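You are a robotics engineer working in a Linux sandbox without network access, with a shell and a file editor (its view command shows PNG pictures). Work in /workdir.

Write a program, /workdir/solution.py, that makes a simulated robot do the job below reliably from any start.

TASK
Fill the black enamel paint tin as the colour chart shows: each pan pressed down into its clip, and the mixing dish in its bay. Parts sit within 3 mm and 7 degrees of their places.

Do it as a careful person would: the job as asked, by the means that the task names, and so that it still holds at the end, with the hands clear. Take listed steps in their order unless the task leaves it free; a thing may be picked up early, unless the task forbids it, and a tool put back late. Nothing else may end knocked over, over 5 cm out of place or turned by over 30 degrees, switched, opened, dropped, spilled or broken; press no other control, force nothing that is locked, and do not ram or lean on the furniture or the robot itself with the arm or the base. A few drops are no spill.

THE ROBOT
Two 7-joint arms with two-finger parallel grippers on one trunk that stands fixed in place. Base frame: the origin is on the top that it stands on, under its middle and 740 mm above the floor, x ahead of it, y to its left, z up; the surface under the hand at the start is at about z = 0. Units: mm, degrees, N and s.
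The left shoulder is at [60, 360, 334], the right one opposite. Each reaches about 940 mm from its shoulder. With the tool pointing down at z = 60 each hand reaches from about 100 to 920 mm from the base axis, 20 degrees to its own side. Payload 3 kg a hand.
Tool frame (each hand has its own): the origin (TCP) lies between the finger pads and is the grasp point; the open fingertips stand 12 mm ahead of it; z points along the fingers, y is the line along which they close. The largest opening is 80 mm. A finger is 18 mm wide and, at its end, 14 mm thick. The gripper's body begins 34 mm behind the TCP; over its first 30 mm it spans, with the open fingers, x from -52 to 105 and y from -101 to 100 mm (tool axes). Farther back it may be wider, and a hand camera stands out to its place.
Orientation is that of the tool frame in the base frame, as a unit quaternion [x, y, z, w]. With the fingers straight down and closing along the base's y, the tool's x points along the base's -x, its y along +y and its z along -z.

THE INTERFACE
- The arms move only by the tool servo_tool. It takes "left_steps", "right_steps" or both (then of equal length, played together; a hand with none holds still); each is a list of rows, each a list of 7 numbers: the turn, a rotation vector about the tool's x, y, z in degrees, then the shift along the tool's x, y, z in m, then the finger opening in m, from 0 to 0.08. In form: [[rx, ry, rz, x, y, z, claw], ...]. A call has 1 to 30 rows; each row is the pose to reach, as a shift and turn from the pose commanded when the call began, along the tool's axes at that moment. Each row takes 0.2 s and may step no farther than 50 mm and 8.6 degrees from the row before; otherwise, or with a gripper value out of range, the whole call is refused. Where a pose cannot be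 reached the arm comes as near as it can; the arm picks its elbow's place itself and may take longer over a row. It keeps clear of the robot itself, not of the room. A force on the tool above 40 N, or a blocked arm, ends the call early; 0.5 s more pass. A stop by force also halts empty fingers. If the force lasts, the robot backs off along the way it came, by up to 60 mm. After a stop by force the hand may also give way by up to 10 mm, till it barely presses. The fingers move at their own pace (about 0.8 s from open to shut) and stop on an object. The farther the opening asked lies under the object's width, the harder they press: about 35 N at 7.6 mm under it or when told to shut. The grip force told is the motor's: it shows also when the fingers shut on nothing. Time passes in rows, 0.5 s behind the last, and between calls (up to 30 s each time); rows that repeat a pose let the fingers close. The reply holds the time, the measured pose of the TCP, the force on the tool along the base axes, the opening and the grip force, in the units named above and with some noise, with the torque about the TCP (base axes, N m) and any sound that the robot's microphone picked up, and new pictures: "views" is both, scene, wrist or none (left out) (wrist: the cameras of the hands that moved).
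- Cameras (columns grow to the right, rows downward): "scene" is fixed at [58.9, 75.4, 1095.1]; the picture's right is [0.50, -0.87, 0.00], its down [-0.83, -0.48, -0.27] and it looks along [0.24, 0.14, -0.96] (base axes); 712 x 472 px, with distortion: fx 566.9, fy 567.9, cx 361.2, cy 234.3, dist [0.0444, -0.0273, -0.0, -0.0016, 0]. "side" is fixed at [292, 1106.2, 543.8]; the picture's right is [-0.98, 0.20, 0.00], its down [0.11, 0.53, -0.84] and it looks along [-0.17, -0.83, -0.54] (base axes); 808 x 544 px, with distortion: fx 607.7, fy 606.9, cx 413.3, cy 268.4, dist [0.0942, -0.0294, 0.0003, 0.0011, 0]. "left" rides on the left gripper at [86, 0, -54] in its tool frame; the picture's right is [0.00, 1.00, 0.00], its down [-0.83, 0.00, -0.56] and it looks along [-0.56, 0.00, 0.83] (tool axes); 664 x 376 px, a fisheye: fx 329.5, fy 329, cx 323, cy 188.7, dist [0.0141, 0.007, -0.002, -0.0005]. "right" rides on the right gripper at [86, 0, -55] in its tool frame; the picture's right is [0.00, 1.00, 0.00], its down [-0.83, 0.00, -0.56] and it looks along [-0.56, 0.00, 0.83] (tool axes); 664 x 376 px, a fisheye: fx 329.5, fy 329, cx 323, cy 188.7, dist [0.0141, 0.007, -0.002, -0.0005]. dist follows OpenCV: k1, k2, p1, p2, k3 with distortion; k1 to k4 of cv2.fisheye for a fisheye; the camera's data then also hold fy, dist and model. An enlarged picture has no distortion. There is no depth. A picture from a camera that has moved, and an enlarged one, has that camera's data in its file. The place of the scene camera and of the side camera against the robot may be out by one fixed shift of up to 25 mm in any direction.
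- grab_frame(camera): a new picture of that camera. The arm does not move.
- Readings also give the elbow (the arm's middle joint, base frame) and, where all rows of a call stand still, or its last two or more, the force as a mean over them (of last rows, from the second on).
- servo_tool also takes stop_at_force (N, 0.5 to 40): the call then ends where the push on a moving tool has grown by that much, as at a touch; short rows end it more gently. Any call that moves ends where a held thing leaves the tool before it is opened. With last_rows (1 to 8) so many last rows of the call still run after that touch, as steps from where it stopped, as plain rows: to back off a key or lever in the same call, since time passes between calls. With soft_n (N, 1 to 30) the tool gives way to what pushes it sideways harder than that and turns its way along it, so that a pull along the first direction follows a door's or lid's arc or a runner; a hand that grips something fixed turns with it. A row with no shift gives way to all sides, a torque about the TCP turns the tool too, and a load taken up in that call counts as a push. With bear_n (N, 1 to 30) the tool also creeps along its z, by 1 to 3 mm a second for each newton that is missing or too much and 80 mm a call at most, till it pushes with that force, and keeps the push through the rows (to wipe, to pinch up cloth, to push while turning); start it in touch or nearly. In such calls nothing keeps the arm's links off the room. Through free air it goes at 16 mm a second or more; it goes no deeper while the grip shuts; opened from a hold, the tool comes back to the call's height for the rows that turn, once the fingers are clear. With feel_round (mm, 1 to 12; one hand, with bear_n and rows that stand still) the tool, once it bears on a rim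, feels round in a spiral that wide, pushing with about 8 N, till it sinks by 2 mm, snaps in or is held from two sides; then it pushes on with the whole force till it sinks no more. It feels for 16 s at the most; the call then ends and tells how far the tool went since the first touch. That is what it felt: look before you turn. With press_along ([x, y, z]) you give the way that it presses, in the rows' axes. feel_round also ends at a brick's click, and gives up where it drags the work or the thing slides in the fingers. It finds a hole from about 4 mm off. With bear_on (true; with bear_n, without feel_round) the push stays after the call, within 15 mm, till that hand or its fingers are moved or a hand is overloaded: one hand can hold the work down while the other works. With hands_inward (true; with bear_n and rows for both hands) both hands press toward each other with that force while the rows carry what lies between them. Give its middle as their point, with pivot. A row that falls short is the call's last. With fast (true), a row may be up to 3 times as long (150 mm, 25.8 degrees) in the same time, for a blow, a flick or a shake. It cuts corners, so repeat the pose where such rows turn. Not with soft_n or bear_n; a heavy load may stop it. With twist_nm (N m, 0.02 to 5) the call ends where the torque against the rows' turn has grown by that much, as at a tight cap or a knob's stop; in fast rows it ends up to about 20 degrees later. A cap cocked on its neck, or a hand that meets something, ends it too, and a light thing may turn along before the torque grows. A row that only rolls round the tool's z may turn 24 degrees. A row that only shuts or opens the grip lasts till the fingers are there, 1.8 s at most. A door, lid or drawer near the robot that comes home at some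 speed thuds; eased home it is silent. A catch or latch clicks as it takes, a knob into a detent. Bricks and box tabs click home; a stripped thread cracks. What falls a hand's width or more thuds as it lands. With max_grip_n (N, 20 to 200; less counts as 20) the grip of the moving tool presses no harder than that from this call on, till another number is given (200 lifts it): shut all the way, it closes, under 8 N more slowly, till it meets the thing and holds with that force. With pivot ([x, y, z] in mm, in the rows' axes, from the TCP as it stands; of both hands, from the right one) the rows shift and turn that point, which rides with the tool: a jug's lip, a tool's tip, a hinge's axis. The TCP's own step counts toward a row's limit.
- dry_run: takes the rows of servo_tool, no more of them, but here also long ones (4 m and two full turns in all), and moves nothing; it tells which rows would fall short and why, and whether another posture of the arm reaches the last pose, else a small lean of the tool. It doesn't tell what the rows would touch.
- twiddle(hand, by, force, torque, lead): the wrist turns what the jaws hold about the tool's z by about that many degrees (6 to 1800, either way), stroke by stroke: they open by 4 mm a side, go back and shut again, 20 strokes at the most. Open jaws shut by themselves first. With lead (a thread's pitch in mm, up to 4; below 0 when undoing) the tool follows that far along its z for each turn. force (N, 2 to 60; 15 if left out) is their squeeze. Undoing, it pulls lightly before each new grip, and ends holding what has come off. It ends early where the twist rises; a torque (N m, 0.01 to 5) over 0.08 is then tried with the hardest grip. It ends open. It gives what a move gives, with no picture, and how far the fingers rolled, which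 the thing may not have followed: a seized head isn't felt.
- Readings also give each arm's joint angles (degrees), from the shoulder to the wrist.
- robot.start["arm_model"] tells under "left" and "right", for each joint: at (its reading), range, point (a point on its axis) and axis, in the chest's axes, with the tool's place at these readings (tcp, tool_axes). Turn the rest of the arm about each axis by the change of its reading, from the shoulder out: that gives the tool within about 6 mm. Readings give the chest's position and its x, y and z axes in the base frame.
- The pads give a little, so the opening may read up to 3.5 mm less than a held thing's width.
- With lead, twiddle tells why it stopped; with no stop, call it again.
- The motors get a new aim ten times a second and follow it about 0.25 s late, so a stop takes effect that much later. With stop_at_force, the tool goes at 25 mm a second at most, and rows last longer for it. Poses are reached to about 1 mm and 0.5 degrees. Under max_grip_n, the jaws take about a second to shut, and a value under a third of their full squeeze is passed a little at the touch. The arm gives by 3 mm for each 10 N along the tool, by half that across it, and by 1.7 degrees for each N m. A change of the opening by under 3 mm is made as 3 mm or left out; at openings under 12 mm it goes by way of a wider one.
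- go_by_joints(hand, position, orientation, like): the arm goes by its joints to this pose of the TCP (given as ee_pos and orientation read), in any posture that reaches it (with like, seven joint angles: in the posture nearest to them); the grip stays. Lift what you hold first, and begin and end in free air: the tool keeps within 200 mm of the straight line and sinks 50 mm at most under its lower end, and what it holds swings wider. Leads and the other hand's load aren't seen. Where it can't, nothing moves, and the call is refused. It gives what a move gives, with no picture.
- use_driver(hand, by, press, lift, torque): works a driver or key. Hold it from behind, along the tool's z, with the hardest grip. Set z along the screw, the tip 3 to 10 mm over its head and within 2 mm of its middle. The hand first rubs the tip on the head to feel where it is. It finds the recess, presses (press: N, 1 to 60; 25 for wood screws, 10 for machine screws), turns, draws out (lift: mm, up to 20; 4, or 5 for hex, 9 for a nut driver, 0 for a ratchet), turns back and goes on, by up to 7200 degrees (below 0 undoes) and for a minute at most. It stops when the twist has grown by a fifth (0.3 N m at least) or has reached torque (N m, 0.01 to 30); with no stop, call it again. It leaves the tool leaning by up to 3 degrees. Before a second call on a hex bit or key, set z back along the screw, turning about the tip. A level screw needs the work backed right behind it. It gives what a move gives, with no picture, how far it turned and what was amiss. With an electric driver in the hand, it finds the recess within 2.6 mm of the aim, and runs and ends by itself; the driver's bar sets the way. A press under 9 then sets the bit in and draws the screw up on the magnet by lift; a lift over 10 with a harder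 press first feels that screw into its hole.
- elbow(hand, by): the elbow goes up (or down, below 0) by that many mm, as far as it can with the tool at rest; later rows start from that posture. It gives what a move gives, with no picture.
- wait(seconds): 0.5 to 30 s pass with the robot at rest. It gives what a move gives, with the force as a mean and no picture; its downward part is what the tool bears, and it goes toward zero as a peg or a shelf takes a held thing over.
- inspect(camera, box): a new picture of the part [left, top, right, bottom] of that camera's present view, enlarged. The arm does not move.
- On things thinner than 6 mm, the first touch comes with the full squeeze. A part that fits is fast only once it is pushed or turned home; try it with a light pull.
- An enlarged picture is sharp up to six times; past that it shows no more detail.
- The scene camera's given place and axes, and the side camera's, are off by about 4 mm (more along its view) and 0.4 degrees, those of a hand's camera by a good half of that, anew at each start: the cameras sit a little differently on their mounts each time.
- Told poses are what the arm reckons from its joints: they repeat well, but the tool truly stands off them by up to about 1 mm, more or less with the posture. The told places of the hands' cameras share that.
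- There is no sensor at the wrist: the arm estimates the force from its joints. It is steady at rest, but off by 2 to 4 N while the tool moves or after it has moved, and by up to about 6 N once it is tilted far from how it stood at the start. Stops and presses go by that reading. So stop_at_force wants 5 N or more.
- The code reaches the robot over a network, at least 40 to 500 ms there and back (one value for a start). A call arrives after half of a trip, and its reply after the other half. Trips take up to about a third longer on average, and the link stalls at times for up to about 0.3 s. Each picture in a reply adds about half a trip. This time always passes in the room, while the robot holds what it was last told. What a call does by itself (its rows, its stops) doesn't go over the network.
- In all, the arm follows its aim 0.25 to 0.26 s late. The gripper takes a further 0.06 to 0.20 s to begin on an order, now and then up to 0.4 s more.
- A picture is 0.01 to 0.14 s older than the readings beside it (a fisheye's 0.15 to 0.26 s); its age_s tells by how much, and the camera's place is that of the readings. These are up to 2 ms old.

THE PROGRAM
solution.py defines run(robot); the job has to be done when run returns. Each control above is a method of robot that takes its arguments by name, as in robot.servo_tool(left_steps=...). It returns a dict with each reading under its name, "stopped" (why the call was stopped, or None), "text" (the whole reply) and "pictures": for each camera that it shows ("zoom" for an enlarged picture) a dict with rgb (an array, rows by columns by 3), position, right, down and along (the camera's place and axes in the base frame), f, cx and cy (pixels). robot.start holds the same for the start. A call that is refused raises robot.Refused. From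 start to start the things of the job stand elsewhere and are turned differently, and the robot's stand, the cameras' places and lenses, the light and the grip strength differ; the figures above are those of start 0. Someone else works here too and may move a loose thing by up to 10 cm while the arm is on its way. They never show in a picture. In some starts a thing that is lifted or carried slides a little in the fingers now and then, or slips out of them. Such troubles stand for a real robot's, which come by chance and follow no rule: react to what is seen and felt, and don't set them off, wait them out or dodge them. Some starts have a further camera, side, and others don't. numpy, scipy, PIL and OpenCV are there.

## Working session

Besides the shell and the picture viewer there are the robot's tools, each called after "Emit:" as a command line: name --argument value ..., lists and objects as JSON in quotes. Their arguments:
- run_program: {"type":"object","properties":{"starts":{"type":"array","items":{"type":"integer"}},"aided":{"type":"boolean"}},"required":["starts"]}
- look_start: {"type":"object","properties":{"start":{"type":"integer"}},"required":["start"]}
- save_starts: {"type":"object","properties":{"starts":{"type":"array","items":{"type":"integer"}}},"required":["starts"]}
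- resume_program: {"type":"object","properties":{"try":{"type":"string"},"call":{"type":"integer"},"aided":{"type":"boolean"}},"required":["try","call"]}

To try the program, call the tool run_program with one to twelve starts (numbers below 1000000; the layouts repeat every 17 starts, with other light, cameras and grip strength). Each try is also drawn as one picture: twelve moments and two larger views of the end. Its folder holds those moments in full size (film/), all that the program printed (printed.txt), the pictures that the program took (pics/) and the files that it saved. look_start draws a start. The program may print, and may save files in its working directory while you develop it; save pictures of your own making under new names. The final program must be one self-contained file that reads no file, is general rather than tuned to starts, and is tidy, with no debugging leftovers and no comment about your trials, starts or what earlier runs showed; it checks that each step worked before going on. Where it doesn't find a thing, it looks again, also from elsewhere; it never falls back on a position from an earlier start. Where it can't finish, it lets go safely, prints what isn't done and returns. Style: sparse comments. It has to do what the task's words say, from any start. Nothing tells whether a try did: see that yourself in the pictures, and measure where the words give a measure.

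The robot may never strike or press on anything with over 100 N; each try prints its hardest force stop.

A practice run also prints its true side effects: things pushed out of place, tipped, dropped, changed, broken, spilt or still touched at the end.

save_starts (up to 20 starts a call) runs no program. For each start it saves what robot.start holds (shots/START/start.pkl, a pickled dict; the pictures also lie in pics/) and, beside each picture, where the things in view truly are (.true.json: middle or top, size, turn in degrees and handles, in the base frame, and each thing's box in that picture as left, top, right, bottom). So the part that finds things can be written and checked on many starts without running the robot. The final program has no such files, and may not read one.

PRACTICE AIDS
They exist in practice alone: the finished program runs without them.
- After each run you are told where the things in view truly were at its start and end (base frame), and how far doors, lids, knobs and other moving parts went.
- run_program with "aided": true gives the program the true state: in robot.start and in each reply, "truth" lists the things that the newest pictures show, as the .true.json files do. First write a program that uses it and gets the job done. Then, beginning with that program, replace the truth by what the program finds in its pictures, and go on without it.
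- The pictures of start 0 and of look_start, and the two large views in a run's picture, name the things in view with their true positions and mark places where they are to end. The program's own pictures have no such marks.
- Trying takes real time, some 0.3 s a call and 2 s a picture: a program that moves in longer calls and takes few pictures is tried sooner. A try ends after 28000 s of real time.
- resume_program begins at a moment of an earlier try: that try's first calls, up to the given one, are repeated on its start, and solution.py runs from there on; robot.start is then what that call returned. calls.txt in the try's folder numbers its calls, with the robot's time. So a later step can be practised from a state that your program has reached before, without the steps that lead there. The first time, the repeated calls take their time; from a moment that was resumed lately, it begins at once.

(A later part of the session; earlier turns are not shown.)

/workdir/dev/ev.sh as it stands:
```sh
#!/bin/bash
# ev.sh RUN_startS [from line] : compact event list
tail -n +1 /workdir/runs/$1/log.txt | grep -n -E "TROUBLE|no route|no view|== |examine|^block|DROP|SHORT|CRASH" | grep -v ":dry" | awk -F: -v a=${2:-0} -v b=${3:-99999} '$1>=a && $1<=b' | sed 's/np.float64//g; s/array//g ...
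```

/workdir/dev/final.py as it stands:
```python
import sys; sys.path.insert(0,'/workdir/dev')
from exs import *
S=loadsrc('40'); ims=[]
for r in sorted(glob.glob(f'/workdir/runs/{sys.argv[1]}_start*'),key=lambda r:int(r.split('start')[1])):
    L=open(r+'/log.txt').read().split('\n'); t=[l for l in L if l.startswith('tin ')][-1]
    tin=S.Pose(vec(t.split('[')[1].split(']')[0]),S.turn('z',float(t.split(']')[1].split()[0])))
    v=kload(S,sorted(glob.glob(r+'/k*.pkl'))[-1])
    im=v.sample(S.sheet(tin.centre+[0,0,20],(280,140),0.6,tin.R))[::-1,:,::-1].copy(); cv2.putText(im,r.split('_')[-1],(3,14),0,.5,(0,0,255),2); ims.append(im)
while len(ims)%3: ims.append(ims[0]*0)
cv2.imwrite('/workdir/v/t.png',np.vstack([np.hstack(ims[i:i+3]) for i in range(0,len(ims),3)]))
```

Emit:
run_program --starts '[103,107,109,110,112,117,114,113,116,104,111,108]'

```text
start 103: the program ran to its end; ended at 916 s after 626 calls; force stops 1, the hardest at 51 N; side effects: none; picture: runs/028_start103/film.png
truly, at the start (base frame, mm): black enamel paint tin middle [310.0, 163.0, 11.0], turned -87.0 degrees; lemon watercolour pan middle [239.0, 487.0, 12.0], turned 144.0 degrees; orange watercolour pan middle [325.0, 447.0, 6.0], turned -82.0 degrees; scarlet watercolour pan middle [324.0, -33.0, 12.0], turned 146.0 degrees; rose watercolour pan middle [387.0, 419.0, 6.0], turned 94.0 degrees; violet watercolour pan middle [338.0, -261.0, 6.0], turned -116.0 degrees; cobalt watercolour pan middle [260.0, -268.0, 6.0], turned 32.0 degrees; sky watercolour pan middle [538.0, -36.0, 6.0], turned -130.0 degrees; teal watercolour pan middle [359.0, 569.0, 6.0], turned -137.0 degrees; lime watercolour pan middle [177.0, 396.0, 12.0], turned -26.0 degrees; forest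 watercolour pan middle [232.0, -128.0, 12.0], turned 17.0 degrees; ochre watercolour pan middle [236.0, 435.0, 12.0], turned -61.0 degrees; sienna watercolour pan middle [335.0, 403.0, 6.0], turned 79.0 degrees; maroon watercolour pan middle [122.0, 54.0, 6.0], turned -56.0 degrees; grey watercolour pan middle [196.0, 240.0, 6.0], turned -109.0 degrees; black watercolour pan middle [158.0, -205.0, 6.0], turned -12.0 degrees
truly, at the end (base frame, mm): black enamel paint tin middle [311.0, 163.0, 11.0], turned -88.0 degrees; lemon watercolour pan middle [331.0, 272.0, 14.0], turned 92.0 degrees; orange watercolour pan middle [332.0, 250.0, 14.0], turned -88.0 degrees; scarlet watercolour pan middle [333.0, 227.0, 14.0], turned 92.0 degrees; rose watercolour pan middle [334.0, 205.0, 14.0], turned -88.0 degrees; violet watercolour pan middle [335.0, 182.0, 14.0], turned -88.0 degrees; cobalt watercolour pan middle [336.0, 159.0, 14.0], turned 92.0 degrees; sky watercolour pan middle [337.0, 138.0, 14.0], turned -88.0 degrees; teal watercolour pan middle [338.0, 114.0, 14.0], turned -88.0 degrees; lime watercolour pan middle [281.0, 270.0, 14.0], turned -88.0 degrees; forest watercolour pan middle [282.0, 248.0, 14.0], turned 92.0 degrees; ochre watercolour pan middle [283.0, 225.0, 14.0], turned -88.0 degrees; sienna watercolour pan middle [284.0, 203.0, 14.0], turned 92.0 degrees; maroon watercolour pan middle [285.0, 181.0, 14.0], turned 92.0 degrees; grey watercolour pan middle [286.0, 158.0, 14.0], turned -88.0 degrees; black watercolour pan middle [287.0, 135.0, 14.0], turned -88.0 degrees
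A step failed (there is no room for the fingers); looking again.
The tin is filled as the chart shows.

start 107: the program ran to its end; ended at 891 s after 571 calls; force stops 1, the hardest at 40 N; side effects: none; picture: runs/028_start107/film.png
truly, at the start (base frame, mm): black enamel paint tin middle [307.0, 157.0, 11.0], turned -85.0 degrees; lemon watercolour pan middle [460.0, 550.0, 6.0], turned 39.0 degrees; orange watercolour pan middle [169.0, 29.0, 6.0], turned 165.0 degrees; scarlet watercolour pan middle [25.0, -151.0, 6.0], turned -169.0 degrees; rose watercolour pan middle [404.0, 591.0, 6.0], turned 164.0 degrees; violet watercolour pan middle [297.0, -129.0, 12.0], turned 177.0 degrees; cobalt watercolour pan middle [288.0, -29.0, 12.0], turned 144.0 degrees; sky watercolour pan middle [221.0, -271.0, 6.0], turned -91.0 degrees; teal watercolour pan middle [180.0, 543.0, 6.0], turned -143.0 degrees; lime watercolour pan middle [435.0, 368.0, 6.0], turned 114.0 degrees; forest watercolour pan middle [467.0, -22.0, 6.0], turned 158.0 degrees; ochre watercolour pan middle [447.0, 425.0, 6.0], turned 40.0 degrees; sienna watercolour pan middle [329.0, 353.0, 12.0], turned 160.0 degrees; maroon watercolour pan middle [475.0, -232.0, 6.0], turned -44.0 degrees; grey watercolour pan middle [185.0, 314.0, 6.0], turned 167.0 degrees; black watercolour pan middle [177.0, -226.0, 6.0], turned -78.0 degrees
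truly, at the end (base frame, mm): black enamel paint tin middle [307.0, 157.0, 11.0], turned -85.0 degrees; lemon watercolour pan middle [322.0, 268.0, 14.0], turned -85.0 degrees; orange watercolour pan middle [324.0, 246.0, 14.0], turned 95.0 degrees; scarlet watercolour pan middle [326.0, 223.0, 14.0], turned 95.0 degrees; rose watercolour pan middle [328.0, 201.0, 14.0], turned -85.0 degrees; violet watercolour pan middle [330.0, 178.0, 14.0], turned 95.0 degrees; cobalt watercolour pan middle [332.0, 155.0, 14.0], turned 95.0 degrees; sky watercolour pan middle [334.0, 134.0, 14.0], turned 95.0 degrees; teal watercolour pan middle [336.0, 111.0, 14.0], turned 95.0 degrees; lime watercolour pan middle [272.0, 263.0, 14.0], turned 95.0 degrees; forest watercolour pan middle [274.0, 241.0, 14.0], turned -85.0 degrees; ochre watercolour pan middle [276.0, 218.0, 14.0], turned 95.0 degrees; sienna watercolour pan middle [278.0, 196.0, 14.0], turned 95.0 degrees; maroon watercolour pan middle [280.0, 174.0, 14.0], turned 95.0 degrees; grey watercolour pan middle [282.0, 152.0, 14.0], turned 95.0 degrees; black watercolour pan middle [284.0, 128.0, 14.0], turned 95.0 degrees
A step failed (there is no room for the fingers); looking again.
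A step failed (the hand did not get to the part); looking again.
The tin is filled as the chart shows.

start 109: the program ran to its end; ended at 995 s after 604 calls; force stops 0; side effects: none; picture: runs/028_start109/film.png
truly, at the start (base frame, mm): black enamel paint tin middle [214.0, -3.0, 11.0], turned 9.0 degrees; lemon watercolour pan middle [368.0, 274.0, 6.0], turned 128.0 degrees; orange watercolour pan middle [241.0, 410.0, 12.0], turned -83.0 degrees; scarlet watercolour pan middle [436.0, -53.0, 6.0], turned 173.0 degrees; rose watercolour pan middle [296.0, 286.0, 12.0], turned -118.0 degrees; violet watercolour pan middle [425.0, 10.0, 6.0], turned -39.0 degrees; cobalt watercolour pan middle [269.0, -127.0, 12.0], turned 122.0 degrees; sky watercolour pan middle [46.0, -152.0, 6.0], turned 24.0 degrees; teal watercolour pan middle [368.0, 375.0, 6.0], turned 72.0 degrees; lime watercolour pan middle [354.0, 199.0, 6.0], turned 86.0 degrees; forest watercolour pan middle [400.0, -334.0, 6.0], turned -7.0 degrees; ochre watercolour pan middle [390.0, 87.0, 6.0], turned 145.0 degrees; sienna watercolour pan middle [383.0, 148.0, 6.0], turned 90.0 degrees; maroon watercolour pan middle [172.0, -119.0, 6.0], turned -91.0 degrees; grey watercolour pan middle [296.0, 382.0, 12.0], turned -159.0 degrees; black watercolour pan middle [381.0, -184.0, 12.0], turned -113.0 degrees
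truly, at the end (base frame, mm): black enamel paint tin middle [214.0, -2.0, 11.0], turned 9.0 degrees; lemon watercolour pan middle [103.0, 5.0, 14.0], turned 9.0 degrees; orange watercolour pan middle [125.0, 9.0, 14.0], turned 9.0 degrees; scarlet watercolour pan middle [147.0, 12.0, 14.0], turned 9.0 degrees; rose watercolour pan middle [169.0, 16.0, 14.0], turned 9.0 degrees; violet watercolour pan middle [192.0, 20.0, 14.0], turned 9.0 degrees; cobalt watercolour pan middle [213.0, 23.0, 14.0], turned -171.0 degrees; sky watercolour pan middle [236.0, 27.0, 14.0], turned 9.0 degrees; teal watercolour pan middle [258.0, 30.0, 14.0], turned 9.0 degrees; lime watercolour pan middle [111.0, -45.0, 14.0], turned -171.0 degrees; forest watercolour pan middle [133.0, -41.0, 14.0], turned -171.0 degrees; ochre watercolour pan middle [156.0, -37.0, 14.0], turned 9.0 degrees; sienna watercolour pan middle [177.0, -34.0, 14.0], turned 9.0 degrees; maroon watercolour pan middle [200.0, -30.0, 14.0], turned 9.0 degrees; grey watercolour pan middle [222.0, -26.0, 14.0], turned -171.0 degrees; black watercolour pan middle [244.0, -23.0, 14.0], turned -171.0 degrees
A step failed (the left hand was stopped: stopped in row 3 (left hand): the held thing left the tool; the commanded pose is now the measured one); looking again.
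The tin is filled as the chart shows.

start 110: the program ran to its end; ended at 975 s after 629 calls; force stops 1, the hardest at 40 N; side effects: none; picture: runs/028_start110/film.png
truly, at the start (base frame, mm): black enamel paint tin middle [270.0, 160.0, 11.0], turned -90.0 degrees; lemon watercolour pan middle [307.0, 476.0, 12.0], turned 116.0 degrees; orange watercolour pan middle [406.0, 407.0, 6.0], turned -41.0 degrees; scarlet watercolour pan middle [273.0, -153.0, 12.0], turned 125.0 degrees; rose watercolour pan middle [180.0, 508.0, 6.0], turned -121.0 degrees; violet watercolour pan middle [428.0, -256.0, 6.0], turned -67.0 degrees; cobalt watercolour pan middle [168.0, -232.0, 6.0], turned 180.0 degrees; sky watercolour pan middle [116.0, 0.0, 6.0], turned 132.0 degrees; teal watercolour pan middle [378.0, 461.0, 6.0], turned -166.0 degrees; lime watercolour pan middle [380.0, 552.0, 6.0], turned 11.0 degrees; forest watercolour pan middle [375.0, -108.0, 12.0], turned -167.0 degrees; ochre watercolour pan middle [74.0, 212.0, 6.0], turned -126.0 degrees; sienna watercolour pan middle [254.0, 576.0, 6.0], turned 26.0 degrees; maroon watercolour pan middle [136.0, 88.0, 6.0], turned 179.0 degrees; grey watercolour pan middle [405.0, 332.0, 6.0], turned -144.0 degrees; black watercolour pan middle [306.0, -94.0, 12.0], turned -41.0 degrees
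truly, at the end (base frame, mm): black enamel paint tin middle [271.0, 160.0, 11.0], turned -90.0 degrees; lemon watercolour pan middle [296.0, 269.0, 14.0], turned 90.0 degrees; orange watercolour pan middle [296.0, 246.0, 14.0], turned 90.0 degrees; scarlet watercolour pan middle [296.0, 224.0, 14.0], turned 90.0 degrees; rose watercolour pan middle [296.0, 202.0, 14.0], turned 90.0 degrees; violet watercolour pan middle [296.0, 179.0, 14.0], turned -90.0 degrees; cobalt watercolour pan middle [296.0, 157.0, 14.0], turned 90.0 degrees; sky watercolour pan middle [296.0, 134.0, 14.0], turned 90.0 degrees; teal watercolour pan middle [296.0, 112.0, 14.0], turned 90.0 degrees; lime watercolour pan middle [246.0, 269.0, 14.0], turned -90.0 degrees; forest watercolour pan middle [246.0, 246.0, 14.0], turned -90.0 degrees; ochre watercolour pan middle [246.0, 224.0, 14.0], turned -90.0 degrees; sienna watercolour pan middle [246.0, 202.0, 14.0], turned 90.0 degrees; maroon watercolour pan middle [246.0, 179.0, 14.0], turned -90.0 degrees; grey watercolour pan middle [246.0, 156.0, 14.0], turned -90.0 degrees; black watercolour pan middle [246.0, 134.0, 14.0], turned -90.0 degrees
A step failed (there is no room for the fingers); looking again.
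The tin is filled as the chart shows.

start 112: the program ran to its end; ended at 1055 s after 619 calls; force stops 0; side effects: none; picture: runs/028_start112/film.png
truly, at the start (base frame, mm): black enamel paint tin middle [296.0, 261.0, 11.0], turned -94.0 degrees; lemon watercolour pan middle [447.0, 469.0, 6.0], turned 104.0 degrees; orange watercolour pan middle [437.0, 591.0, 6.0], turned 45.0 degrees; scarlet watercolour pan middle [497.0, 94.0, 6.0], turned -66.0 degrees; rose watercolour pan middle [186.0, 605.0, 6.0], turned 114.0 degrees; violet watercolour pan middle [305.0, -187.0, 6.0], turned 157.0 degrees; cobalt watercolour pan middle [196.0, -145.0, 6.0], turned -36.0 degrees; sky watercolour pan middle [184.0, 205.0, 6.0], turned -21.0 degrees; teal watercolour pan middle [313.0, 550.0, 12.0], turned -118.0 degrees; lime watercolour pan middle [248.0, 570.0, 12.0], turned 8.0 degrees; forest watercolour pan middle [90.0, -41.0, 6.0], turned 35.0 degrees; ochre watercolour pan middle [294.0, 475.0, 12.0], turned 83.0 degrees; sienna watercolour pan middle [360.0, 571.0, 6.0], turned -1.0 degrees; maroon watercolour pan middle [462.0, -70.0, 6.0], turned 158.0 degrees; grey watercolour pan middle [284.0, 675.0, 6.0], turned 83.0 degrees; black watercolour pan middle [257.0, -127.0, 6.0], turned -159.0 degrees
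truly, at the end (base frame, mm): black enamel paint tin middle [296.0, 262.0, 11.0], turned -94.0 degrees; lemon watercolour pan middle [329.0, 369.0, 14.0], turned -94.0 degrees; orange watercolour pan middle [327.0, 346.0, 14.0], turned -94.0 degrees; scarlet watercolour pan middle [326.0, 323.0, 14.0], turned 86.0 degrees; rose watercolour pan middle [324.0, 301.0, 14.0], turned 86.0 degrees; violet watercolour pan middle [323.0, 278.0, 14.0], turned -94.0 degrees; cobalt watercolour pan middle [321.0, 257.0, 14.0], turned 86.0 degrees; sky watercolour pan middle [320.0, 234.0, 14.0], turned 86.0 degrees; teal watercolour pan middle [318.0, 211.0, 14.0], turned 86.0 degrees; lime watercolour pan middle [279.0, 371.0, 14.0], turned 86.0 degrees; forest watercolour pan middle [277.0, 350.0, 14.0], turned -94.0 degrees; ochre watercolour pan middle [276.0, 327.0, 14.0], turned 86.0 degrees; sienna watercolour pan middle [274.0, 304.0, 14.0], turned 86.0 degrees; maroon watercolour pan middle [273.0, 283.0, 14.0], turned -94.0 degrees; grey watercolour pan middle [271.0, 259.0, 14.0], turned 86.0 degrees; black watercolour pan middle [270.0, 238.0, 14.0], turned 86.0 degrees
A step failed (the part does not go in); looking again.
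The tin is filled as the chart shows.

start 117: the program ran to its end; ended at 896 s after 563 calls; force stops 1, the hardest at 40 N; side effects: none; picture: runs/028_start117/film.png
truly, at the start (base frame, mm): black enamel paint tin middle [359.0, 200.0, 11.0], turned 164.0 degrees; lemon watercolour pan middle [122.0, 250.0, 6.0], turned -140.0 degrees; orange watercolour pan middle [150.0, 202.0, 6.0], turned -109.0 degrees; scarlet watercolour pan middle [261.0, -283.0, 6.0], turned 116.0 degrees; rose watercolour pan middle [287.0, 571.0, 6.0], turned 35.0 degrees; violet watercolour pan middle [383.0, -216.0, 6.0], turned 82.0 degrees; cobalt watercolour pan middle [484.0, -45.0, 6.0], turned 164.0 degrees; sky watercolour pan middle [361.0, -266.0, 6.0], turned 20.0 degrees; teal watercolour pan middle [142.0, 108.0, 6.0], turned -39.0 degrees; lime watercolour pan middle [467.0, 388.0, 6.0], turned 144.0 degrees; forest watercolour pan middle [148.0, -26.0, 6.0], turned -144.0 degrees; ochre watercolour pan middle [145.0, 541.0, 6.0], turned -90.0 degrees; sienna watercolour pan middle [81.0, 576.0, 6.0], turned -152.0 degrees; maroon watercolour pan middle [237.0, 8.0, 6.0], turned -93.0 degrees; grey watercolour pan middle [449.0, 488.0, 6.0], turned -103.0 degrees; black watercolour pan middle [83.0, -153.0, 6.0], turned -145.0 degrees
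truly, at the end (base frame, mm): black enamel paint tin middle [360.0, 200.0, 11.0], turned 164.0 degrees; lemon watercolour pan middle [457.0, 146.0, 14.0], turned 164.0 degrees; orange watercolour pan middle [435.0, 152.0, 14.0], turned 164.0 degrees; scarlet watercolour pan middle [413.0, 158.0, 14.0], turned 164.0 degrees; rose watercolour pan middle [392.0, 165.0, 14.0], turned -16.0 degrees; violet watercolour pan middle [371.0, 171.0, 14.0], turned -16.0 degrees; cobalt watercolour pan middle [349.0, 177.0, 14.0], turned 164.0 degrees; sky watercolour pan middle [328.0, 184.0, 14.0], turned -16.0 degrees; teal watercolour pan middle [306.0, 190.0, 14.0], turned -16.0 degrees; lime watercolour pan middle [471.0, 194.0, 14.0], turned 164.0 degrees; forest watercolour pan middle [449.0, 200.0, 14.0], turned -16.0 degrees; ochre watercolour pan middle [428.0, 206.0, 14.0], turned 164.0 degrees; sienna watercolour pan middle [406.0, 213.0, 14.0], turned 164.0 degrees; maroon watercolour pan middle [385.0, 219.0, 14.0], turned 164.0 degrees; grey watercolour pan middle [363.0, 225.0, 14.0], turned 164.0 degrees; black watercolour pan middle [342.0, 232.0, 14.0], turned 164.0 degrees
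The tin is filled as the chart shows.

start 114: the program ran to its end; ended at 1290 s after 712 calls; force stops 2, the hardest at 52 N; side effects: none; picture: runs/028_start114/film.png
truly, at the start (base frame, mm): black enamel paint tin middle [279.0, 264.0, 11.0], turned -84.0 degrees; lemon watercolour pan middle [171.0, 357.0, 6.0], turned -160.0 degrees; orange watercolour pan middle [225.0, 457.0, 12.0], turned -15.0 degrees; scarlet watercolour pan middle [76.0, -63.0, 6.0], turned 154.0 degrees; rose watercolour pan middle [79.0, 637.0, 6.0], turned 52.0 degrees; violet watercolour pan middle [482.0, 69.0, 6.0], turned 24.0 degrees; cobalt watercolour pan middle [346.0, -174.0, 6.0], turned -91.0 degrees; sky watercolour pan middle [197.0, -164.0, 6.0], turned -10.0 degrees; teal watercolour pan middle [390.0, 556.0, 6.0], turned -2.0 degrees; lime watercolour pan middle [238.0, 556.0, 12.0], turned -35.0 degrees; forest watercolour pan middle [36.0, 231.0, 6.0], turned 82.0 degrees; ochre watercolour pan middle [321.0, 464.0, 12.0], turned -13.0 degrees; sienna watercolour pan middle [294.0, 691.0, 6.0], turned 100.0 degrees; maroon watercolour pan middle [526.0, 87.0, 6.0], turned 178.0 degrees; grey watercolour pan middle [374.0, 628.0, 6.0], turned 171.0 degrees; black watercolour pan middle [275.0, -199.0, 6.0], turned -78.0 degrees
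truly, at the end (base frame, mm): black enamel paint tin middle [279.0, 266.0, 11.0], turned -84.0 degrees; lemon watercolour pan middle [292.0, 376.0, 14.0], turned 96.0 degrees; orange watercolour pan middle [294.0, 353.0, 14.0], turned -84.0 degrees; scarlet watercolour pan middle [297.0, 331.0, 14.0], turned 96.0 degrees; rose watercolour pan middle [299.0, 309.0, 14.0], turned -84.0 degrees; violet watercolour pan middle [302.0, 287.0, 14.0], turned 96.0 degrees; cobalt watercolour pan middle [304.0, 264.0, 14.0], turned -84.0 degrees; sky watercolour pan middle [306.0, 242.0, 14.0], turned 96.0 degrees; teal watercolour pan middle [309.0, 220.0, 14.0], turned -84.0 degrees; lime watercolour pan middle [242.0, 371.0, 14.0], turned -84.0 degrees; forest watercolour pan middle [244.0, 348.0, 14.0], turned -84.0 degrees; ochre watercolour pan middle [247.0, 326.0, 14.0], turned -84.0 degrees; sienna watercolour pan middle [249.0, 304.0, 14.0], turned -84.0 degrees; maroon watercolour pan middle [252.0, 282.0, 14.0], turned -84.0 degrees; grey watercolour pan middle [254.0, 259.0, 14.0], turned 96.0 degrees; black watercolour pan middle [257.0, 237.0, 14.0], turned 96.0 degrees
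A step failed (the right arm was stopped: stopped (right hand): the held thing left the tool; the commanded pose is now the measured one); looking again.
A step failed (the right hand was stopped: stopped in row 3 (right hand): the held thing left the tool; the commanded pose is now the measured one); looking again.
A step failed (the part is not where it was); looking again.
A step failed (the right hand was stopped: stopped in row 3 (right hand): the held thing left the tool; the commanded pose is now the measured one); looking again.
The tin is filled as the chart shows.

start 113: the program ran to its end; ended at 930 s after 601 calls; force stops 0; side effects: none; picture: runs/028_start113/film.png
truly, at the start (base frame, mm): black enamel paint tin middle [295.0, 62.0, 11.0], turned -92.0 degrees; lemon watercolour pan middle [139.0, 433.0, 6.0], turned -9.0 degrees; orange watercolour pan middle [466.0, 318.0, 6.0], turned -41.0 degrees; scarlet watercolour pan middle [344.0, -287.0, 12.0], turned -18.0 degrees; rose watercolour pan middle [387.0, 304.0, 6.0], turned 131.0 degrees; violet watercolour pan middle [442.0, -172.0, 6.0], turned 31.0 degrees; cobalt watercolour pan middle [249.0, -221.0, 12.0], turned 28.0 degrees; sky watercolour pan middle [300.0, -367.0, 6.0], turned 139.0 degrees; teal watercolour pan middle [247.0, 323.0, 12.0], turned -13.0 degrees; lime watercolour pan middle [269.0, 477.0, 6.0], turned 129.0 degrees; forest watercolour pan middle [181.0, 110.0, 6.0], turned 122.0 degrees; ochre watercolour pan middle [279.0, 248.0, 12.0], turned -94.0 degrees; sienna watercolour pan middle [78.0, 141.0, 6.0], turned 118.0 degrees; maroon watercolour pan middle [453.0, -107.0, 6.0], turned 78.0 degrees; grey watercolour pan middle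 [391.0, 249.0, 6.0], turned 150.0 degrees; black watercolour pan middle [225.0, -406.0, 6.0], turned -5.0 degrees
truly, at the end (base frame, mm): black enamel paint tin middle [294.0, 62.0, 11.0], turned -92.0 degrees; lemon watercolour pan middle [323.0, 169.0, 14.0], turned -92.0 degrees; orange watercolour pan middle [322.0, 147.0, 14.0], turned -92.0 degrees; scarlet watercolour pan middle [321.0, 124.0, 14.0], turned -92.0 degrees; rose watercolour pan middle [320.0, 102.0, 14.0], turned 88.0 degrees; violet watercolour pan middle [320.0, 79.0, 14.0], turned 88.0 degrees; cobalt watercolour pan middle [319.0, 57.0, 14.0], turned 88.0 degrees; sky watercolour pan middle [318.0, 35.0, 14.0], turned 88.0 degrees; teal watercolour pan middle [318.0, 12.0, 14.0], turned -92.0 degrees; lime watercolour pan middle [272.0, 170.0, 14.0], turned 88.0 degrees; forest watercolour pan middle [272.0, 149.0, 14.0], turned 88.0 degrees; ochre watercolour pan middle [271.0, 126.0, 14.0], turned -92.0 degrees; sienna watercolour pan middle [270.0, 104.0, 14.0], turned 88.0 degrees; maroon watercolour pan middle [270.0, 80.0, 14.0], turned 88.0 degrees; grey watercolour pan middle [269.0, 59.0, 14.0], turned 88.0 degrees; black watercolour pan middle [268.0, 36.0, 14.0], turned -92.0 degrees
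A step failed (the hand did not get to the part); looking again.
A step failed (the hand did not get to the part); looking again.
The tin is filled as the chart shows.

start 116: the program ran to its end; ended at 1076 s after 673 calls; force stops 3, the hardest at 40 N; side effects: none; picture: runs/028_start116/film.png
truly, at the start (base frame, mm): black enamel paint tin middle [292.0, 357.0, 11.0], turned -78.0 degrees; lemon watercolour pan middle [164.0, 286.0, 6.0], turned 176.0 degrees; orange watercolour pan middle [393.0, 590.0, 6.0], turned -109.0 degrees; scarlet watercolour pan middle [444.0, 129.0, 6.0], turned 1.0 degrees; rose watercolour pan middle [394.0, 541.0, 6.0], turned -81.0 degrees; violet watercolour pan middle [574.0, 79.0, 6.0], turned -54.0 degrees; cobalt watercolour pan middle [277.0, -37.0, 6.0], turned -8.0 degrees; sky watercolour pan middle [326.0, 31.0, 12.0], turned -112.0 degrees; teal watercolour pan middle [353.0, 763.0, 6.0], turned 18.0 degrees; lime watercolour pan middle [130.0, 544.0, 6.0], turned -82.0 degrees; forest watercolour pan middle [336.0, 177.0, 12.0], turned 75.0 degrees; ochre watercolour pan middle [431.0, 648.0, 6.0], turned 140.0 degrees; sienna watercolour pan middle [322.0, 632.0, 12.0], turned -164.0 degrees; maroon watercolour pan middle [246.0, 163.0, 12.0], turned -101.0 degrees; grey watercolour pan middle [22.0, 696.0, 6.0], turned -84.0 degrees; black watercolour pan middle [401.0, -50.0, 6.0], turned -123.0 degrees
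truly, at the end (base frame, mm): black enamel paint tin middle [292.0, 358.0, 11.0], turned -78.0 degrees; lemon watercolour pan middle [293.0, 470.0, 14.0], turned 102.0 degrees; orange watercolour pan middle [298.0, 448.0, 14.0], turned -78.0 degrees; scarlet watercolour pan middle [303.0, 425.0, 14.0], turned -78.0 degrees; rose watercolour pan middle [307.0, 404.0, 14.0], turned 102.0 degrees; violet watercolour pan middle [312.0, 382.0, 14.0], turned -78.0 degrees; cobalt watercolour pan middle [317.0, 359.0, 14.0], turned 102.0 degrees; sky watercolour pan middle [322.0, 337.0, 14.0], turned -78.0 degrees; teal watercolour pan middle [327.0, 315.0, 14.0], turned 102.0 degrees; lime watercolour pan middle [244.0, 459.0, 14.0], turned -78.0 degrees; forest watercolour pan middle [249.0, 437.0, 14.0], turned -78.0 degrees; ochre watercolour pan middle [254.0, 415.0, 14.0], turned 102.0 degrees; sienna watercolour pan middle [258.0, 393.0, 14.0], turned -78.0 degrees; maroon watercolour pan middle [263.0, 371.0, 14.0], turned 102.0 degrees; grey watercolour pan middle [268.0, 348.0, 14.0], turned 102.0 degrees; black watercolour pan middle [273.0, 327.0, 14.0], turned -78.0 degrees
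A step failed (there is no way to get there); looking again.
A step failed (the left arm was stopped: stopped (left hand): the held thing left the tool; the commanded pose is now the measured one); looking again.
A step failed (the part does not go in); looking again.
The tin is filled as the chart shows.

start 104: the program ran to its end; ended at 934 s after 623 calls; force stops 1, the hardest at 40 N; side effects: none; picture: runs/028_start104/film.png
truly, at the start (base frame, mm): black enamel paint tin middle [273.0, 160.0, 11.0], turned -89.0 degrees; lemon watercolour pan middle [401.0, 548.0, 6.0], turned 1.0 degrees; orange watercolour pan middle [76.0, 468.0, 6.0], turned -76.0 degrees; scarlet watercolour pan middle [263.0, -131.0, 12.0], turned 26.0 degrees; rose watercolour pan middle [236.0, 499.0, 12.0], turned -103.0 degrees; violet watercolour pan middle [84.0, 104.0, 6.0], turned -73.0 degrees; cobalt watercolour pan middle [288.0, -55.0, 12.0], turned 151.0 degrees; sky watercolour pan middle [246.0, -23.0, 12.0], turned -95.0 degrees; teal watercolour pan middle [158.0, 102.0, 6.0], turned 9.0 degrees; lime watercolour pan middle [408.0, 342.0, 6.0], turned -137.0 degrees; forest watercolour pan middle [79.0, 36.0, 6.0], turned 87.0 degrees; ochre watercolour pan middle [113.0, 237.0, 6.0], turned -6.0 degrees; sienna watercolour pan middle [408.0, 400.0, 6.0], turned -10.0 degrees; maroon watercolour pan middle [180.0, -224.0, 6.0], turned -166.0 degrees; grey watercolour pan middle [305.0, 568.0, 6.0], turned -79.0 degrees; black watercolour pan middle [85.0, -49.0, 6.0], turned -37.0 degrees
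truly, at the end (base frame, mm): black enamel paint tin middle [273.0, 160.0, 11.0], turned -89.0 degrees; lemon watercolour pan middle [297.0, 269.0, 14.0], turned -89.0 degrees; orange watercolour pan middle [297.0, 246.0, 14.0], turned 91.0 degrees; scarlet watercolour pan middle [297.0, 224.0, 14.0], turned 91.0 degrees; rose watercolour pan middle [298.0, 201.0, 14.0], turned 91.0 degrees; violet watercolour pan middle [298.0, 179.0, 14.0], turned -89.0 degrees; cobalt watercolour pan middle [299.0, 156.0, 14.0], turned 91.0 degrees; sky watercolour pan middle [299.0, 134.0, 14.0], turned -89.0 degrees; teal watercolour pan middle [299.0, 112.0, 14.0], turned -89.0 degrees; lime watercolour pan middle [247.0, 269.0, 14.0], turned -89.0 degrees; forest watercolour pan middle [247.0, 246.0, 14.0], turned 91.0 degrees; ochre watercolour pan middle [247.0, 223.0, 14.0], turned 91.0 degrees; sienna watercolour pan middle [248.0, 200.0, 14.0], turned -89.0 degrees; maroon watercolour pan middle [248.0, 178.0, 14.0], turned 91.0 degrees; grey watercolour pan middle [248.0, 156.0, 14.0], turned -89.0 degrees; black watercolour pan middle [249.0, 133.0, 14.0], turned -89.0 degrees
A step failed (the part is not where it was); looking again.
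The tin is filled as the chart shows.

start 111: the program ran to its end; ended at 891 s after 633 calls; force stops 0; side effects: none; picture: runs/028_start111/film.png
truly, at the start (base frame, mm): black enamel paint tin middle [309.0, 264.0, 11.0], turned -91.0 degrees; lemon watercolour pan middle [294.0, 507.0, 12.0], turned 6.0 degrees; orange watercolour pan middle [269.0, 679.0, 6.0], turned 164.0 degrees; scarlet watercolour pan middle [229.0, 29.0, 12.0], turned 82.0 degrees; rose watercolour pan middle [191.0, 218.0, 6.0], turned -121.0 degrees; violet watercolour pan middle [100.0, 106.0, 6.0], turned 95.0 degrees; cobalt watercolour pan middle [315.0, -1.0, 12.0], turned -153.0 degrees; sky watercolour pan middle [93.0, 8.0, 6.0], turned 28.0 degrees; teal watercolour pan middle [380.0, 515.0, 6.0], turned -33.0 degrees; lime watercolour pan middle [375.0, 447.0, 6.0], turned 13.0 degrees; forest watercolour pan middle [473.0, 66.0, 6.0], turned 29.0 degrees; ochre watercolour pan middle [480.0, 658.0, 6.0], turned -85.0 degrees; sienna watercolour pan middle [211.0, 523.0, 12.0], turned -15.0 degrees; maroon watercolour pan middle [400.0, -25.0, 12.0], turned 56.0 degrees; grey watercolour pan middle [298.0, 598.0, 12.0], turned 16.0 degrees; black watercolour pan middle [230.0, -24.0, 12.0], turned 169.0 degrees
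truly, at the end (base frame, mm): black enamel paint tin middle [309.0, 265.0, 11.0], turned -90.0 degrees; lemon watercolour pan middle [335.0, 373.0, 14.0], turned 90.0 degrees; orange watercolour pan middle [335.0, 350.0, 14.0], turned -90.0 degrees; scarlet watercolour pan middle [335.0, 328.0, 14.0], turned 90.0 degrees; rose watercolour pan middle [335.0, 305.0, 14.0], turned -90.0 degrees; violet watercolour pan middle [334.0, 283.0, 14.0], turned 90.0 degrees; cobalt watercolour pan middle [334.0, 260.0, 14.0], turned 90.0 degrees; sky watercolour pan middle [334.0, 238.0, 14.0], turned -90.0 degrees; teal watercolour pan middle [334.0, 216.0, 14.0], turned -90.0 degrees; lime watercolour pan middle [285.0, 374.0, 14.0], turned 90.0 degrees; forest watercolour pan middle [285.0, 351.0, 14.0], turned 90.0 degrees; ochre watercolour pan middle [285.0, 329.0, 14.0], turned -90.0 degrees; sienna watercolour pan middle [284.0, 305.0, 14.0], turned -90.0 degrees; maroon watercolour pan middle [284.0, 284.0, 14.0], turned 90.0 degrees; grey watercolour pan middle [284.0, 261.0, 14.0], turned -90.0 degrees; black watercolour pan middle [284.0, 239.0, 14.0], turned -90.0 degrees
A step failed (the right arm was stopped: stopped (right hand): the held thing left the tool; the commanded pose is now the measured one); looking again.
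A step failed (there is no room for the fingers); looking again.
A step failed (there is no room for the fingers); looking again.
A step failed (the left arm was stopped: stopped (left hand): the held thing left the tool; the commanded pose is now the measured one); looking again.
A step failed (the fingers did not close on the part); looking again.
The tin is filled as the chart shows.

start 108: the program ran to its end; ended at 1004 s after 668 calls; force stops 0; side effects: none; picture: runs/028_start108/film.png
truly, at the start (base frame, mm): black enamel paint tin middle [300.0, 202.0, 11.0], turned 165.0 degrees; lemon watercolour pan middle [406.0, 564.0, 6.0], turned 149.0 degrees; orange watercolour pan middle [419.0, 501.0, 6.0], turned 90.0 degrees; scarlet watercolour pan middle [283.0, -100.0, 12.0], turned 1.0 degrees; rose watercolour pan middle [339.0, 548.0, 6.0], turned -84.0 degrees; violet watercolour pan middle [252.0, -155.0, 12.0], turned 35.0 degrees; cobalt watercolour pan middle [362.0, -269.0, 6.0], turned -171.0 degrees; sky watercolour pan middle [158.0, -244.0, 6.0], turned -176.0 degrees; teal watercolour pan middle [249.0, 563.0, 6.0], turned 5.0 degrees; lime watercolour pan middle [121.0, 519.0, 6.0], turned 52.0 degrees; forest watercolour pan middle [181.0, -101.0, 6.0], turned 177.0 degrees; ochre watercolour pan middle [290.0, 500.0, 12.0], turned -165.0 degrees; sienna watercolour pan middle [419.0, 387.0, 6.0], turned -124.0 degrees; maroon watercolour pan middle [95.0, -145.0, 6.0], turned -156.0 degrees; grey watercolour pan middle [477.0, 303.0, 6.0], turned 20.0 degrees; black watercolour pan middle [467.0, 58.0, 6.0], turned 66.0 degrees
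truly, at the end (base frame, mm): black enamel paint tin middle [300.0, 202.0, 11.0], turned 165.0 degrees; lemon watercolour pan middle [399.0, 150.0, 14.0], turned 165.0 degrees; orange watercolour pan middle [377.0, 156.0, 14.0], turned -15.0 degrees; scarlet watercolour pan middle [354.0, 162.0, 14.0], turned -15.0 degrees; rose watercolour pan middle [333.0, 167.0, 14.0], turned 165.0 degrees; violet watercolour pan middle [311.0, 173.0, 14.0], turned 165.0 degrees; cobalt watercolour pan middle [290.0, 179.0, 14.0], turned 165.0 degrees; sky watercolour pan middle [268.0, 185.0, 14.0], turned 165.0 degrees; teal watercolour pan middle [246.0, 190.0, 14.0], turned -15.0 degrees; lime watercolour pan middle [411.0, 199.0, 14.0], turned -15.0 degrees; forest watercolour pan middle [390.0, 204.0, 14.0], turned 165.0 degrees; ochre watercolour pan middle [367.0, 210.0, 14.0], turned 165.0 degrees; sienna watercolour pan middle [346.0, 216.0, 14.0], turned 165.0 degrees; maroon watercolour pan middle [324.0, 222.0, 14.0], turned 165.0 degrees; grey watercolour pan middle [302.0, 227.0, 14.0], turned -15.0 degrees; black watercolour pan middle [280.0, 233.0, 14.0], turned -15.0 degrees
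A step failed (the left arm was stopped: stopped (left hand): the held thing left the tool; the commanded pose is now the measured one); looking again.
The tin is filled as the chart shows.
```

```bash
cd /workdir; cp -r src /tmp/src_028; python3 dev/final.py 028; grep -n -i -E "stopped.*(40 N|above|over)" runs/028_start*/log.txt | cut -c1-230 | head -20
```

```text
runs/028_start104/log.txt:522:    627.4 l [295.9 268.3  35.4] w 15.7 q 47 13 -11 161 -45 41 -9 F [-0.1, -1.1, 1.3] stopped in row 11 (left hand): the force on the tool passed its limit at 40 N (the readings are from after the stop
runs/028_start107/log.txt:209:    264.1 l [283.7 134.3  33.8] w 16.0 q 52 11 -7 162 -20 13 -19 F [0.5, 1.1, 0.8] stopped in row 2 (left hand): the force on the tool passed its limit at 40 N (the readings are from after the stop); 
runs/028_start110/log.txt:659:    861.8 r [247.2 225.3  34.6] w 15.6 q 60 38 11 123 6 0 -27 F [2.9, 0.0, 1.9] stopped in row 13 (right hand): the force on the tool passed its limit at 40 N (the readings are from after the stop); t
runs/028_start116/log.txt:454:    603.5 l [326.4 316.9  35.1] w 15.8 q -24 14 38 161 -61 41 -4 F [1.0, -3.9, 2.0] stopped in row 1 (left hand): the force on the tool passed its limit at 40 N (the readings are from after the stop);
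runs/028_start116/log.txt:573:    767.4 l [259.3 388.9  34.5] w 15.8 q -68 25 19 161 -130 -9 -177 F [3.5, 2.0, 1.4] stopped in row 2 (left hand): the force on the tool passed its limit at 40 N (the readings are from after the stop
runs/028_start116/log.txt:610:    816.0 l [266.8 355.4  33.7] w 15.8 q 18 17 12 166 106 -11 -152 F [2.4, -1.4, 2.8] stopped in row 11 (left hand): the force on the tool passed its limit at 40 N (the readings are from after the sto
runs/028_start117/log.txt:395:    514.9 l [313.1 240.8  33.7] w 16.0 q 109 33 -64 162 72 36 -40 F [0.2, 0.4, -0.5] stopped in row 2 (left hand): the force on the tool passed its limit at 40 N (the readings are from after the stop)
```

View /workdir/v/t.png

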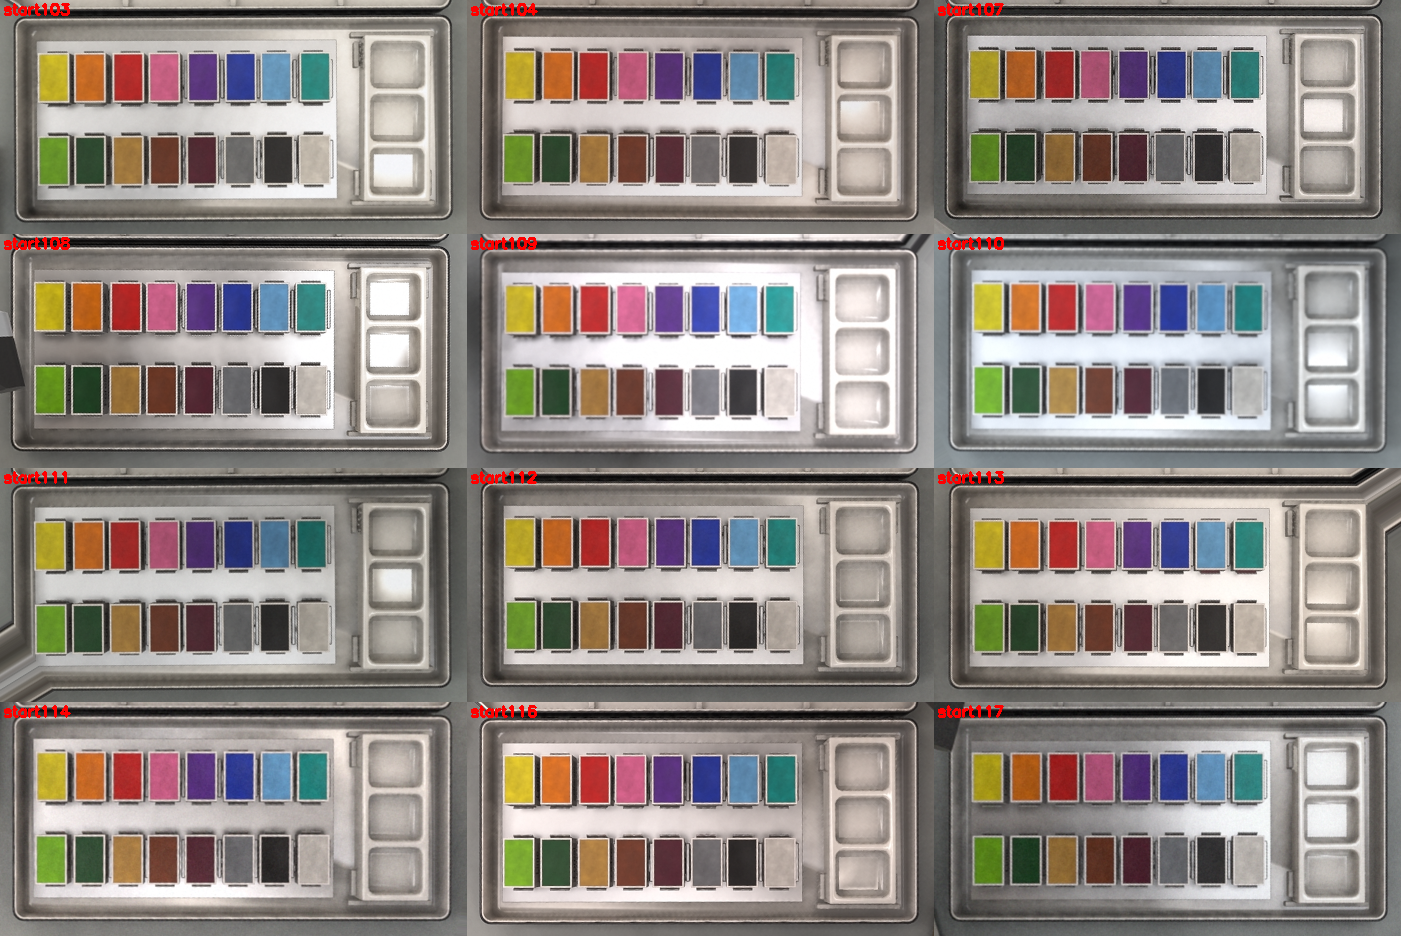

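```bash
cd /workdir; for s in 103 114; do grep -n "passed its limit" runs/028_start$s/log.txt | cut -d: -f1 | while read n; do echo "-- $s $n"; sed -n "$((n-5)),$((n+3))p" runs/028_start$s/log.txt | sed 's/ q [-0-9 ]* F/ F/' | cut -c1-150; done; done; for a in "104 522" "107 209" "116 454" "116 610"; do set -- $a; echo "-- $a"; sed -n "$(($2-4)),$(($2+1))p" runs/028_start$1/log.txt | sed 's/ q [-0-9 ]* F/ F/' | cut -c1-130; done
```

```text
-- 103 545
seat 26 [ 0.05 -0.63 -0.18]
    644.3 l [335.9 159.1  28.1] w 34.9 F [-2.9, 0.3, -0.1]  
    645.5 l [335.4 158.9  39.7] w 34.9 F [-1.3, -0.4, -0.2]  
    646.6 l [335.5 158.9  39.6] w 15.8 F [-1.2, -0.5, -0.2]  
    647.6 l [335.8 165.3  40.4] w 15.8 F [-1.5, 0.5, -0.2]  
    650.1 l [335.7 165.2  34. ] w 15.8 F [-2.8, -0.5, 1.7] stopped in row 10 (left hand): the force on the tool passed its limit at 51 N (the readings
press 24 [ 0.12 -0.62  0.42]
    651.1 l [335.4 165.9  40.9] w 15.8 F [-2.2, 0.4, 1.0]  
    652.0 l [335.1 160.   42.2] w 15.8 F [-2.7, 0.0, 1.2]  
-- 114 200
picture 52 right zoom
tin [278.89 265.11   0.  ] -83.63 70 0.52
    287.1 r [296.8 330.   46.4] w 28.9 F [1.1, -0.8, -0.4]  
    290.9 r [296.7 330.2  33.2] w 28.9 F [1.8, -0.3, 2.5] stopped in row 15 (right hand): the force on the tool changed by as much as was asked; the c
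seat 8 [-0.07 -0.54  3.86]
    294.9 r [296.7 329.8  29.8] w 28.9 F [1.0, -1.5, 2.9] stopped in row 16 (right hand): the force on the tool passed its limit at 52 N (the readings
seat 26 [-0.07 -0.94  0.46]
    296.7 r [296.7 329.8  29.8] w 34.9 F [0.5, -0.8, 1.3]  
    298.2 r [296.6 329.9  42. ] w 34.9 F [1.3, 0.1, 2.1]  
-- 114 694
picture 125 right zoom
tin [277.78 266.61   0.  ] -83.82 29 0.66
    1031.4 r [291.4 376.6  45.9] w 29.2 F [1.8, 1.1, 0.9]  
    1035.4 r [291.1 376.8  32.1] w 29.2 F [2.6, -1.2, 2.3] stopped in row 16 (right hand): the force on the tool changed by as much as was asked; the 
seat 8 [0.05 0.08 2.76]
    1039.6 r [291.1 376.1  29.7] w 29.2 F [2.5, -1.2, 0.5] stopped in row 18 (right hand): the force on the tool passed its limit at 44 N (the reading
seat 26 [ 0.05 -0.62  0.36]
    1041.4 r [291.1 376.1  29.7] w 35.2 F [2.6, -0.3, -0.2]  
    1042.9 r [291.  376.   41.3] w 35.2 F [1.7, 2.5, 0.6]  
-- 104 522
    621.5 l [296.4 267.7  30.4] w 34.7 F [-0.3, -1.5, 1.0]  
    622.8 l [296.2 268.   42.2] w 34.7 F [0.0, -0.8, 1.5]  
    623.8 l [296.2 268.   42.1] w 15.7 F [-0.1, -0.7, 1.5]  
    624.6 l [296.2 268.   42.1] w 15.7 F [-0.1, -0.7, 1.5]  
    627.4 l [295.9 268.3  35.4] w 15.7 F [-0.1, -1.1, 1.3] stopped in row 11 (left hand): the force on the tool passed its limit a
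press 24 [-0.7  -0.29  0.27]
-- 107 209
    257.7 l [283.9 128.4  40.4] w 16.0 F [-0.5, 1.2, -0.2]  
    258.7 l [283.3 134.8  40.4] w 16.0 F [-0.2, 0.4, -0.6]  
    263.2 l [283.9 134.3  33.6] w 16.0 F [0.6, 0.0, 1.7] stopped in row 19 (left hand): the force on the tool changed by as much a
press 24 [ 0.49 -0.6   0.02]
    264.1 l [283.7 134.3  33.8] w 16.0 F [0.5, 1.1, 0.8] stopped in row 2 (left hand): the force on the tool passed its limit at 4
    265.6 l [283.3 135.1  41. ] w 16.0 F [0.8, -0.1, 0.6]  
-- 116 454
    597.8 l [327.2 315.8  41.5] w 15.8 F [1.2, -2.7, 2.0]  
    598.7 l [326.5 318.4  41.3] w 15.8 F [1.2, -3.4, 1.5]  
    602.7 l [326.4 317.3  35. ] w 15.8 F [0.2, -3.7, 2.9] stopped in row 17 (left hand): the force on the tool changed by as much 
press 24 [-0.09 -0.6  -0.07]
    603.5 l [326.4 316.9  35.1] w 15.8 F [1.0, -3.9, 2.0] stopped in row 1 (left hand): the force on the tool passed its limit at 
    605.0 l [326.9 318.1  42.1] w 15.8 F [1.3, -2.6, 0.7]  
-- 116 610
    809.8 l [267.7 349.3  27.8] w 35.0 F [0.0, -1.5, 5.8]  
    811.0 l [268.6 349.5  39.8] w 34.8 F [1.2, -0.8, 1.2]  
    812.2 l [268.5 349.5  39.5] w 15.8 F [1.2, -0.8, 1.2]  
    813.3 l [266.8 354.9  39.8] w 15.8 F [2.0, -1.9, 1.0]  
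    816.0 l [266.8 355.4  33.7] w 15.8 F [2.4, -1.4, 2.8] stopped in row 11 (left hand): the force on the tool passed its limit at
press 24 [ 0.03 -0.03  0.12]
```

```bash
cd /workdir && for s in 113 112 116 107; do echo "--- $s"; dev/ev.sh 028_start$s | tr '|' '\n' | grep -B1 -A1 ":T " | grep -v '^--' | tr '\n' '|' | cut -c1-1200; echo; done; grep -h "^press" runs/028_start*/log.txt | sed 's/[][]/ /g' | awk '{k=$2; n[k]++; z[k]+=$5; if($5>mx[k]||!(k in mx))mx[k]=$5; if($5<mn[k]||!(k in mn))mn[k]=$5} END{for(k in n)print k,n[k],z[k]/n[k],mn[k],mx[k]}'
```

```text
--- 113
595:== stage 0 left s255l55 47 [139 432.6 -0 ] [260 290 0]|607:T the hand did not get to the part |615:== stage 0 left s255l55 62 [138.9 432.2 0 ] [260 290 0]|624:T the hand did not get to the part |632:== stage 0 left s255l55 107 [138.6 432.5 -0 ] [260 290 0]|

--- 112
137:== direct 2 right s180l30 15 [495.6 94.4 0 ]|164:T the part does not go in |178:== direct 5 right s180l10 22 [ 195.9 -145.6 0 ]|

--- 116
280:== direct 9 right s0l-20 18 [334.5 179.6 6 ]|302:T there is no way to get there |316:== direct 9 right s0l20 22 [280.2 130.5 6 ]|490:== direct 10 left s180l20 29 [430.8 646.2 0 ]|504:T the left arm was stopped: stopped left hand: the held thing left the tool;|510:== direct 10 left s0l20 27 [412.5 672.3 0 ]|615:== direct 15 right s0l45 29 [133.1 -7.4 0 ]|645:T the part does not go in |659:== direct 15 right s0l0 6 [300.2 50.4 6 ]|

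--- 107
134:== direct 6 left s0l10 9 [ 222.5 -270.1 0 ]|142:T there is no room for the fingers |148:== direct 0 left s180l10 20 [461 548.5 0 ]|601:SHORT [ 0.8 -0.5 6.6]|603:T the hand did not get to the part |605:SHORT [ 0.1 0.1 -10 ]|

12 12 -0.0466667 -0.28 0.7
24 192 0.0820833 -0.57 1.25
33 8 0.75125 -0.03 1.12
```

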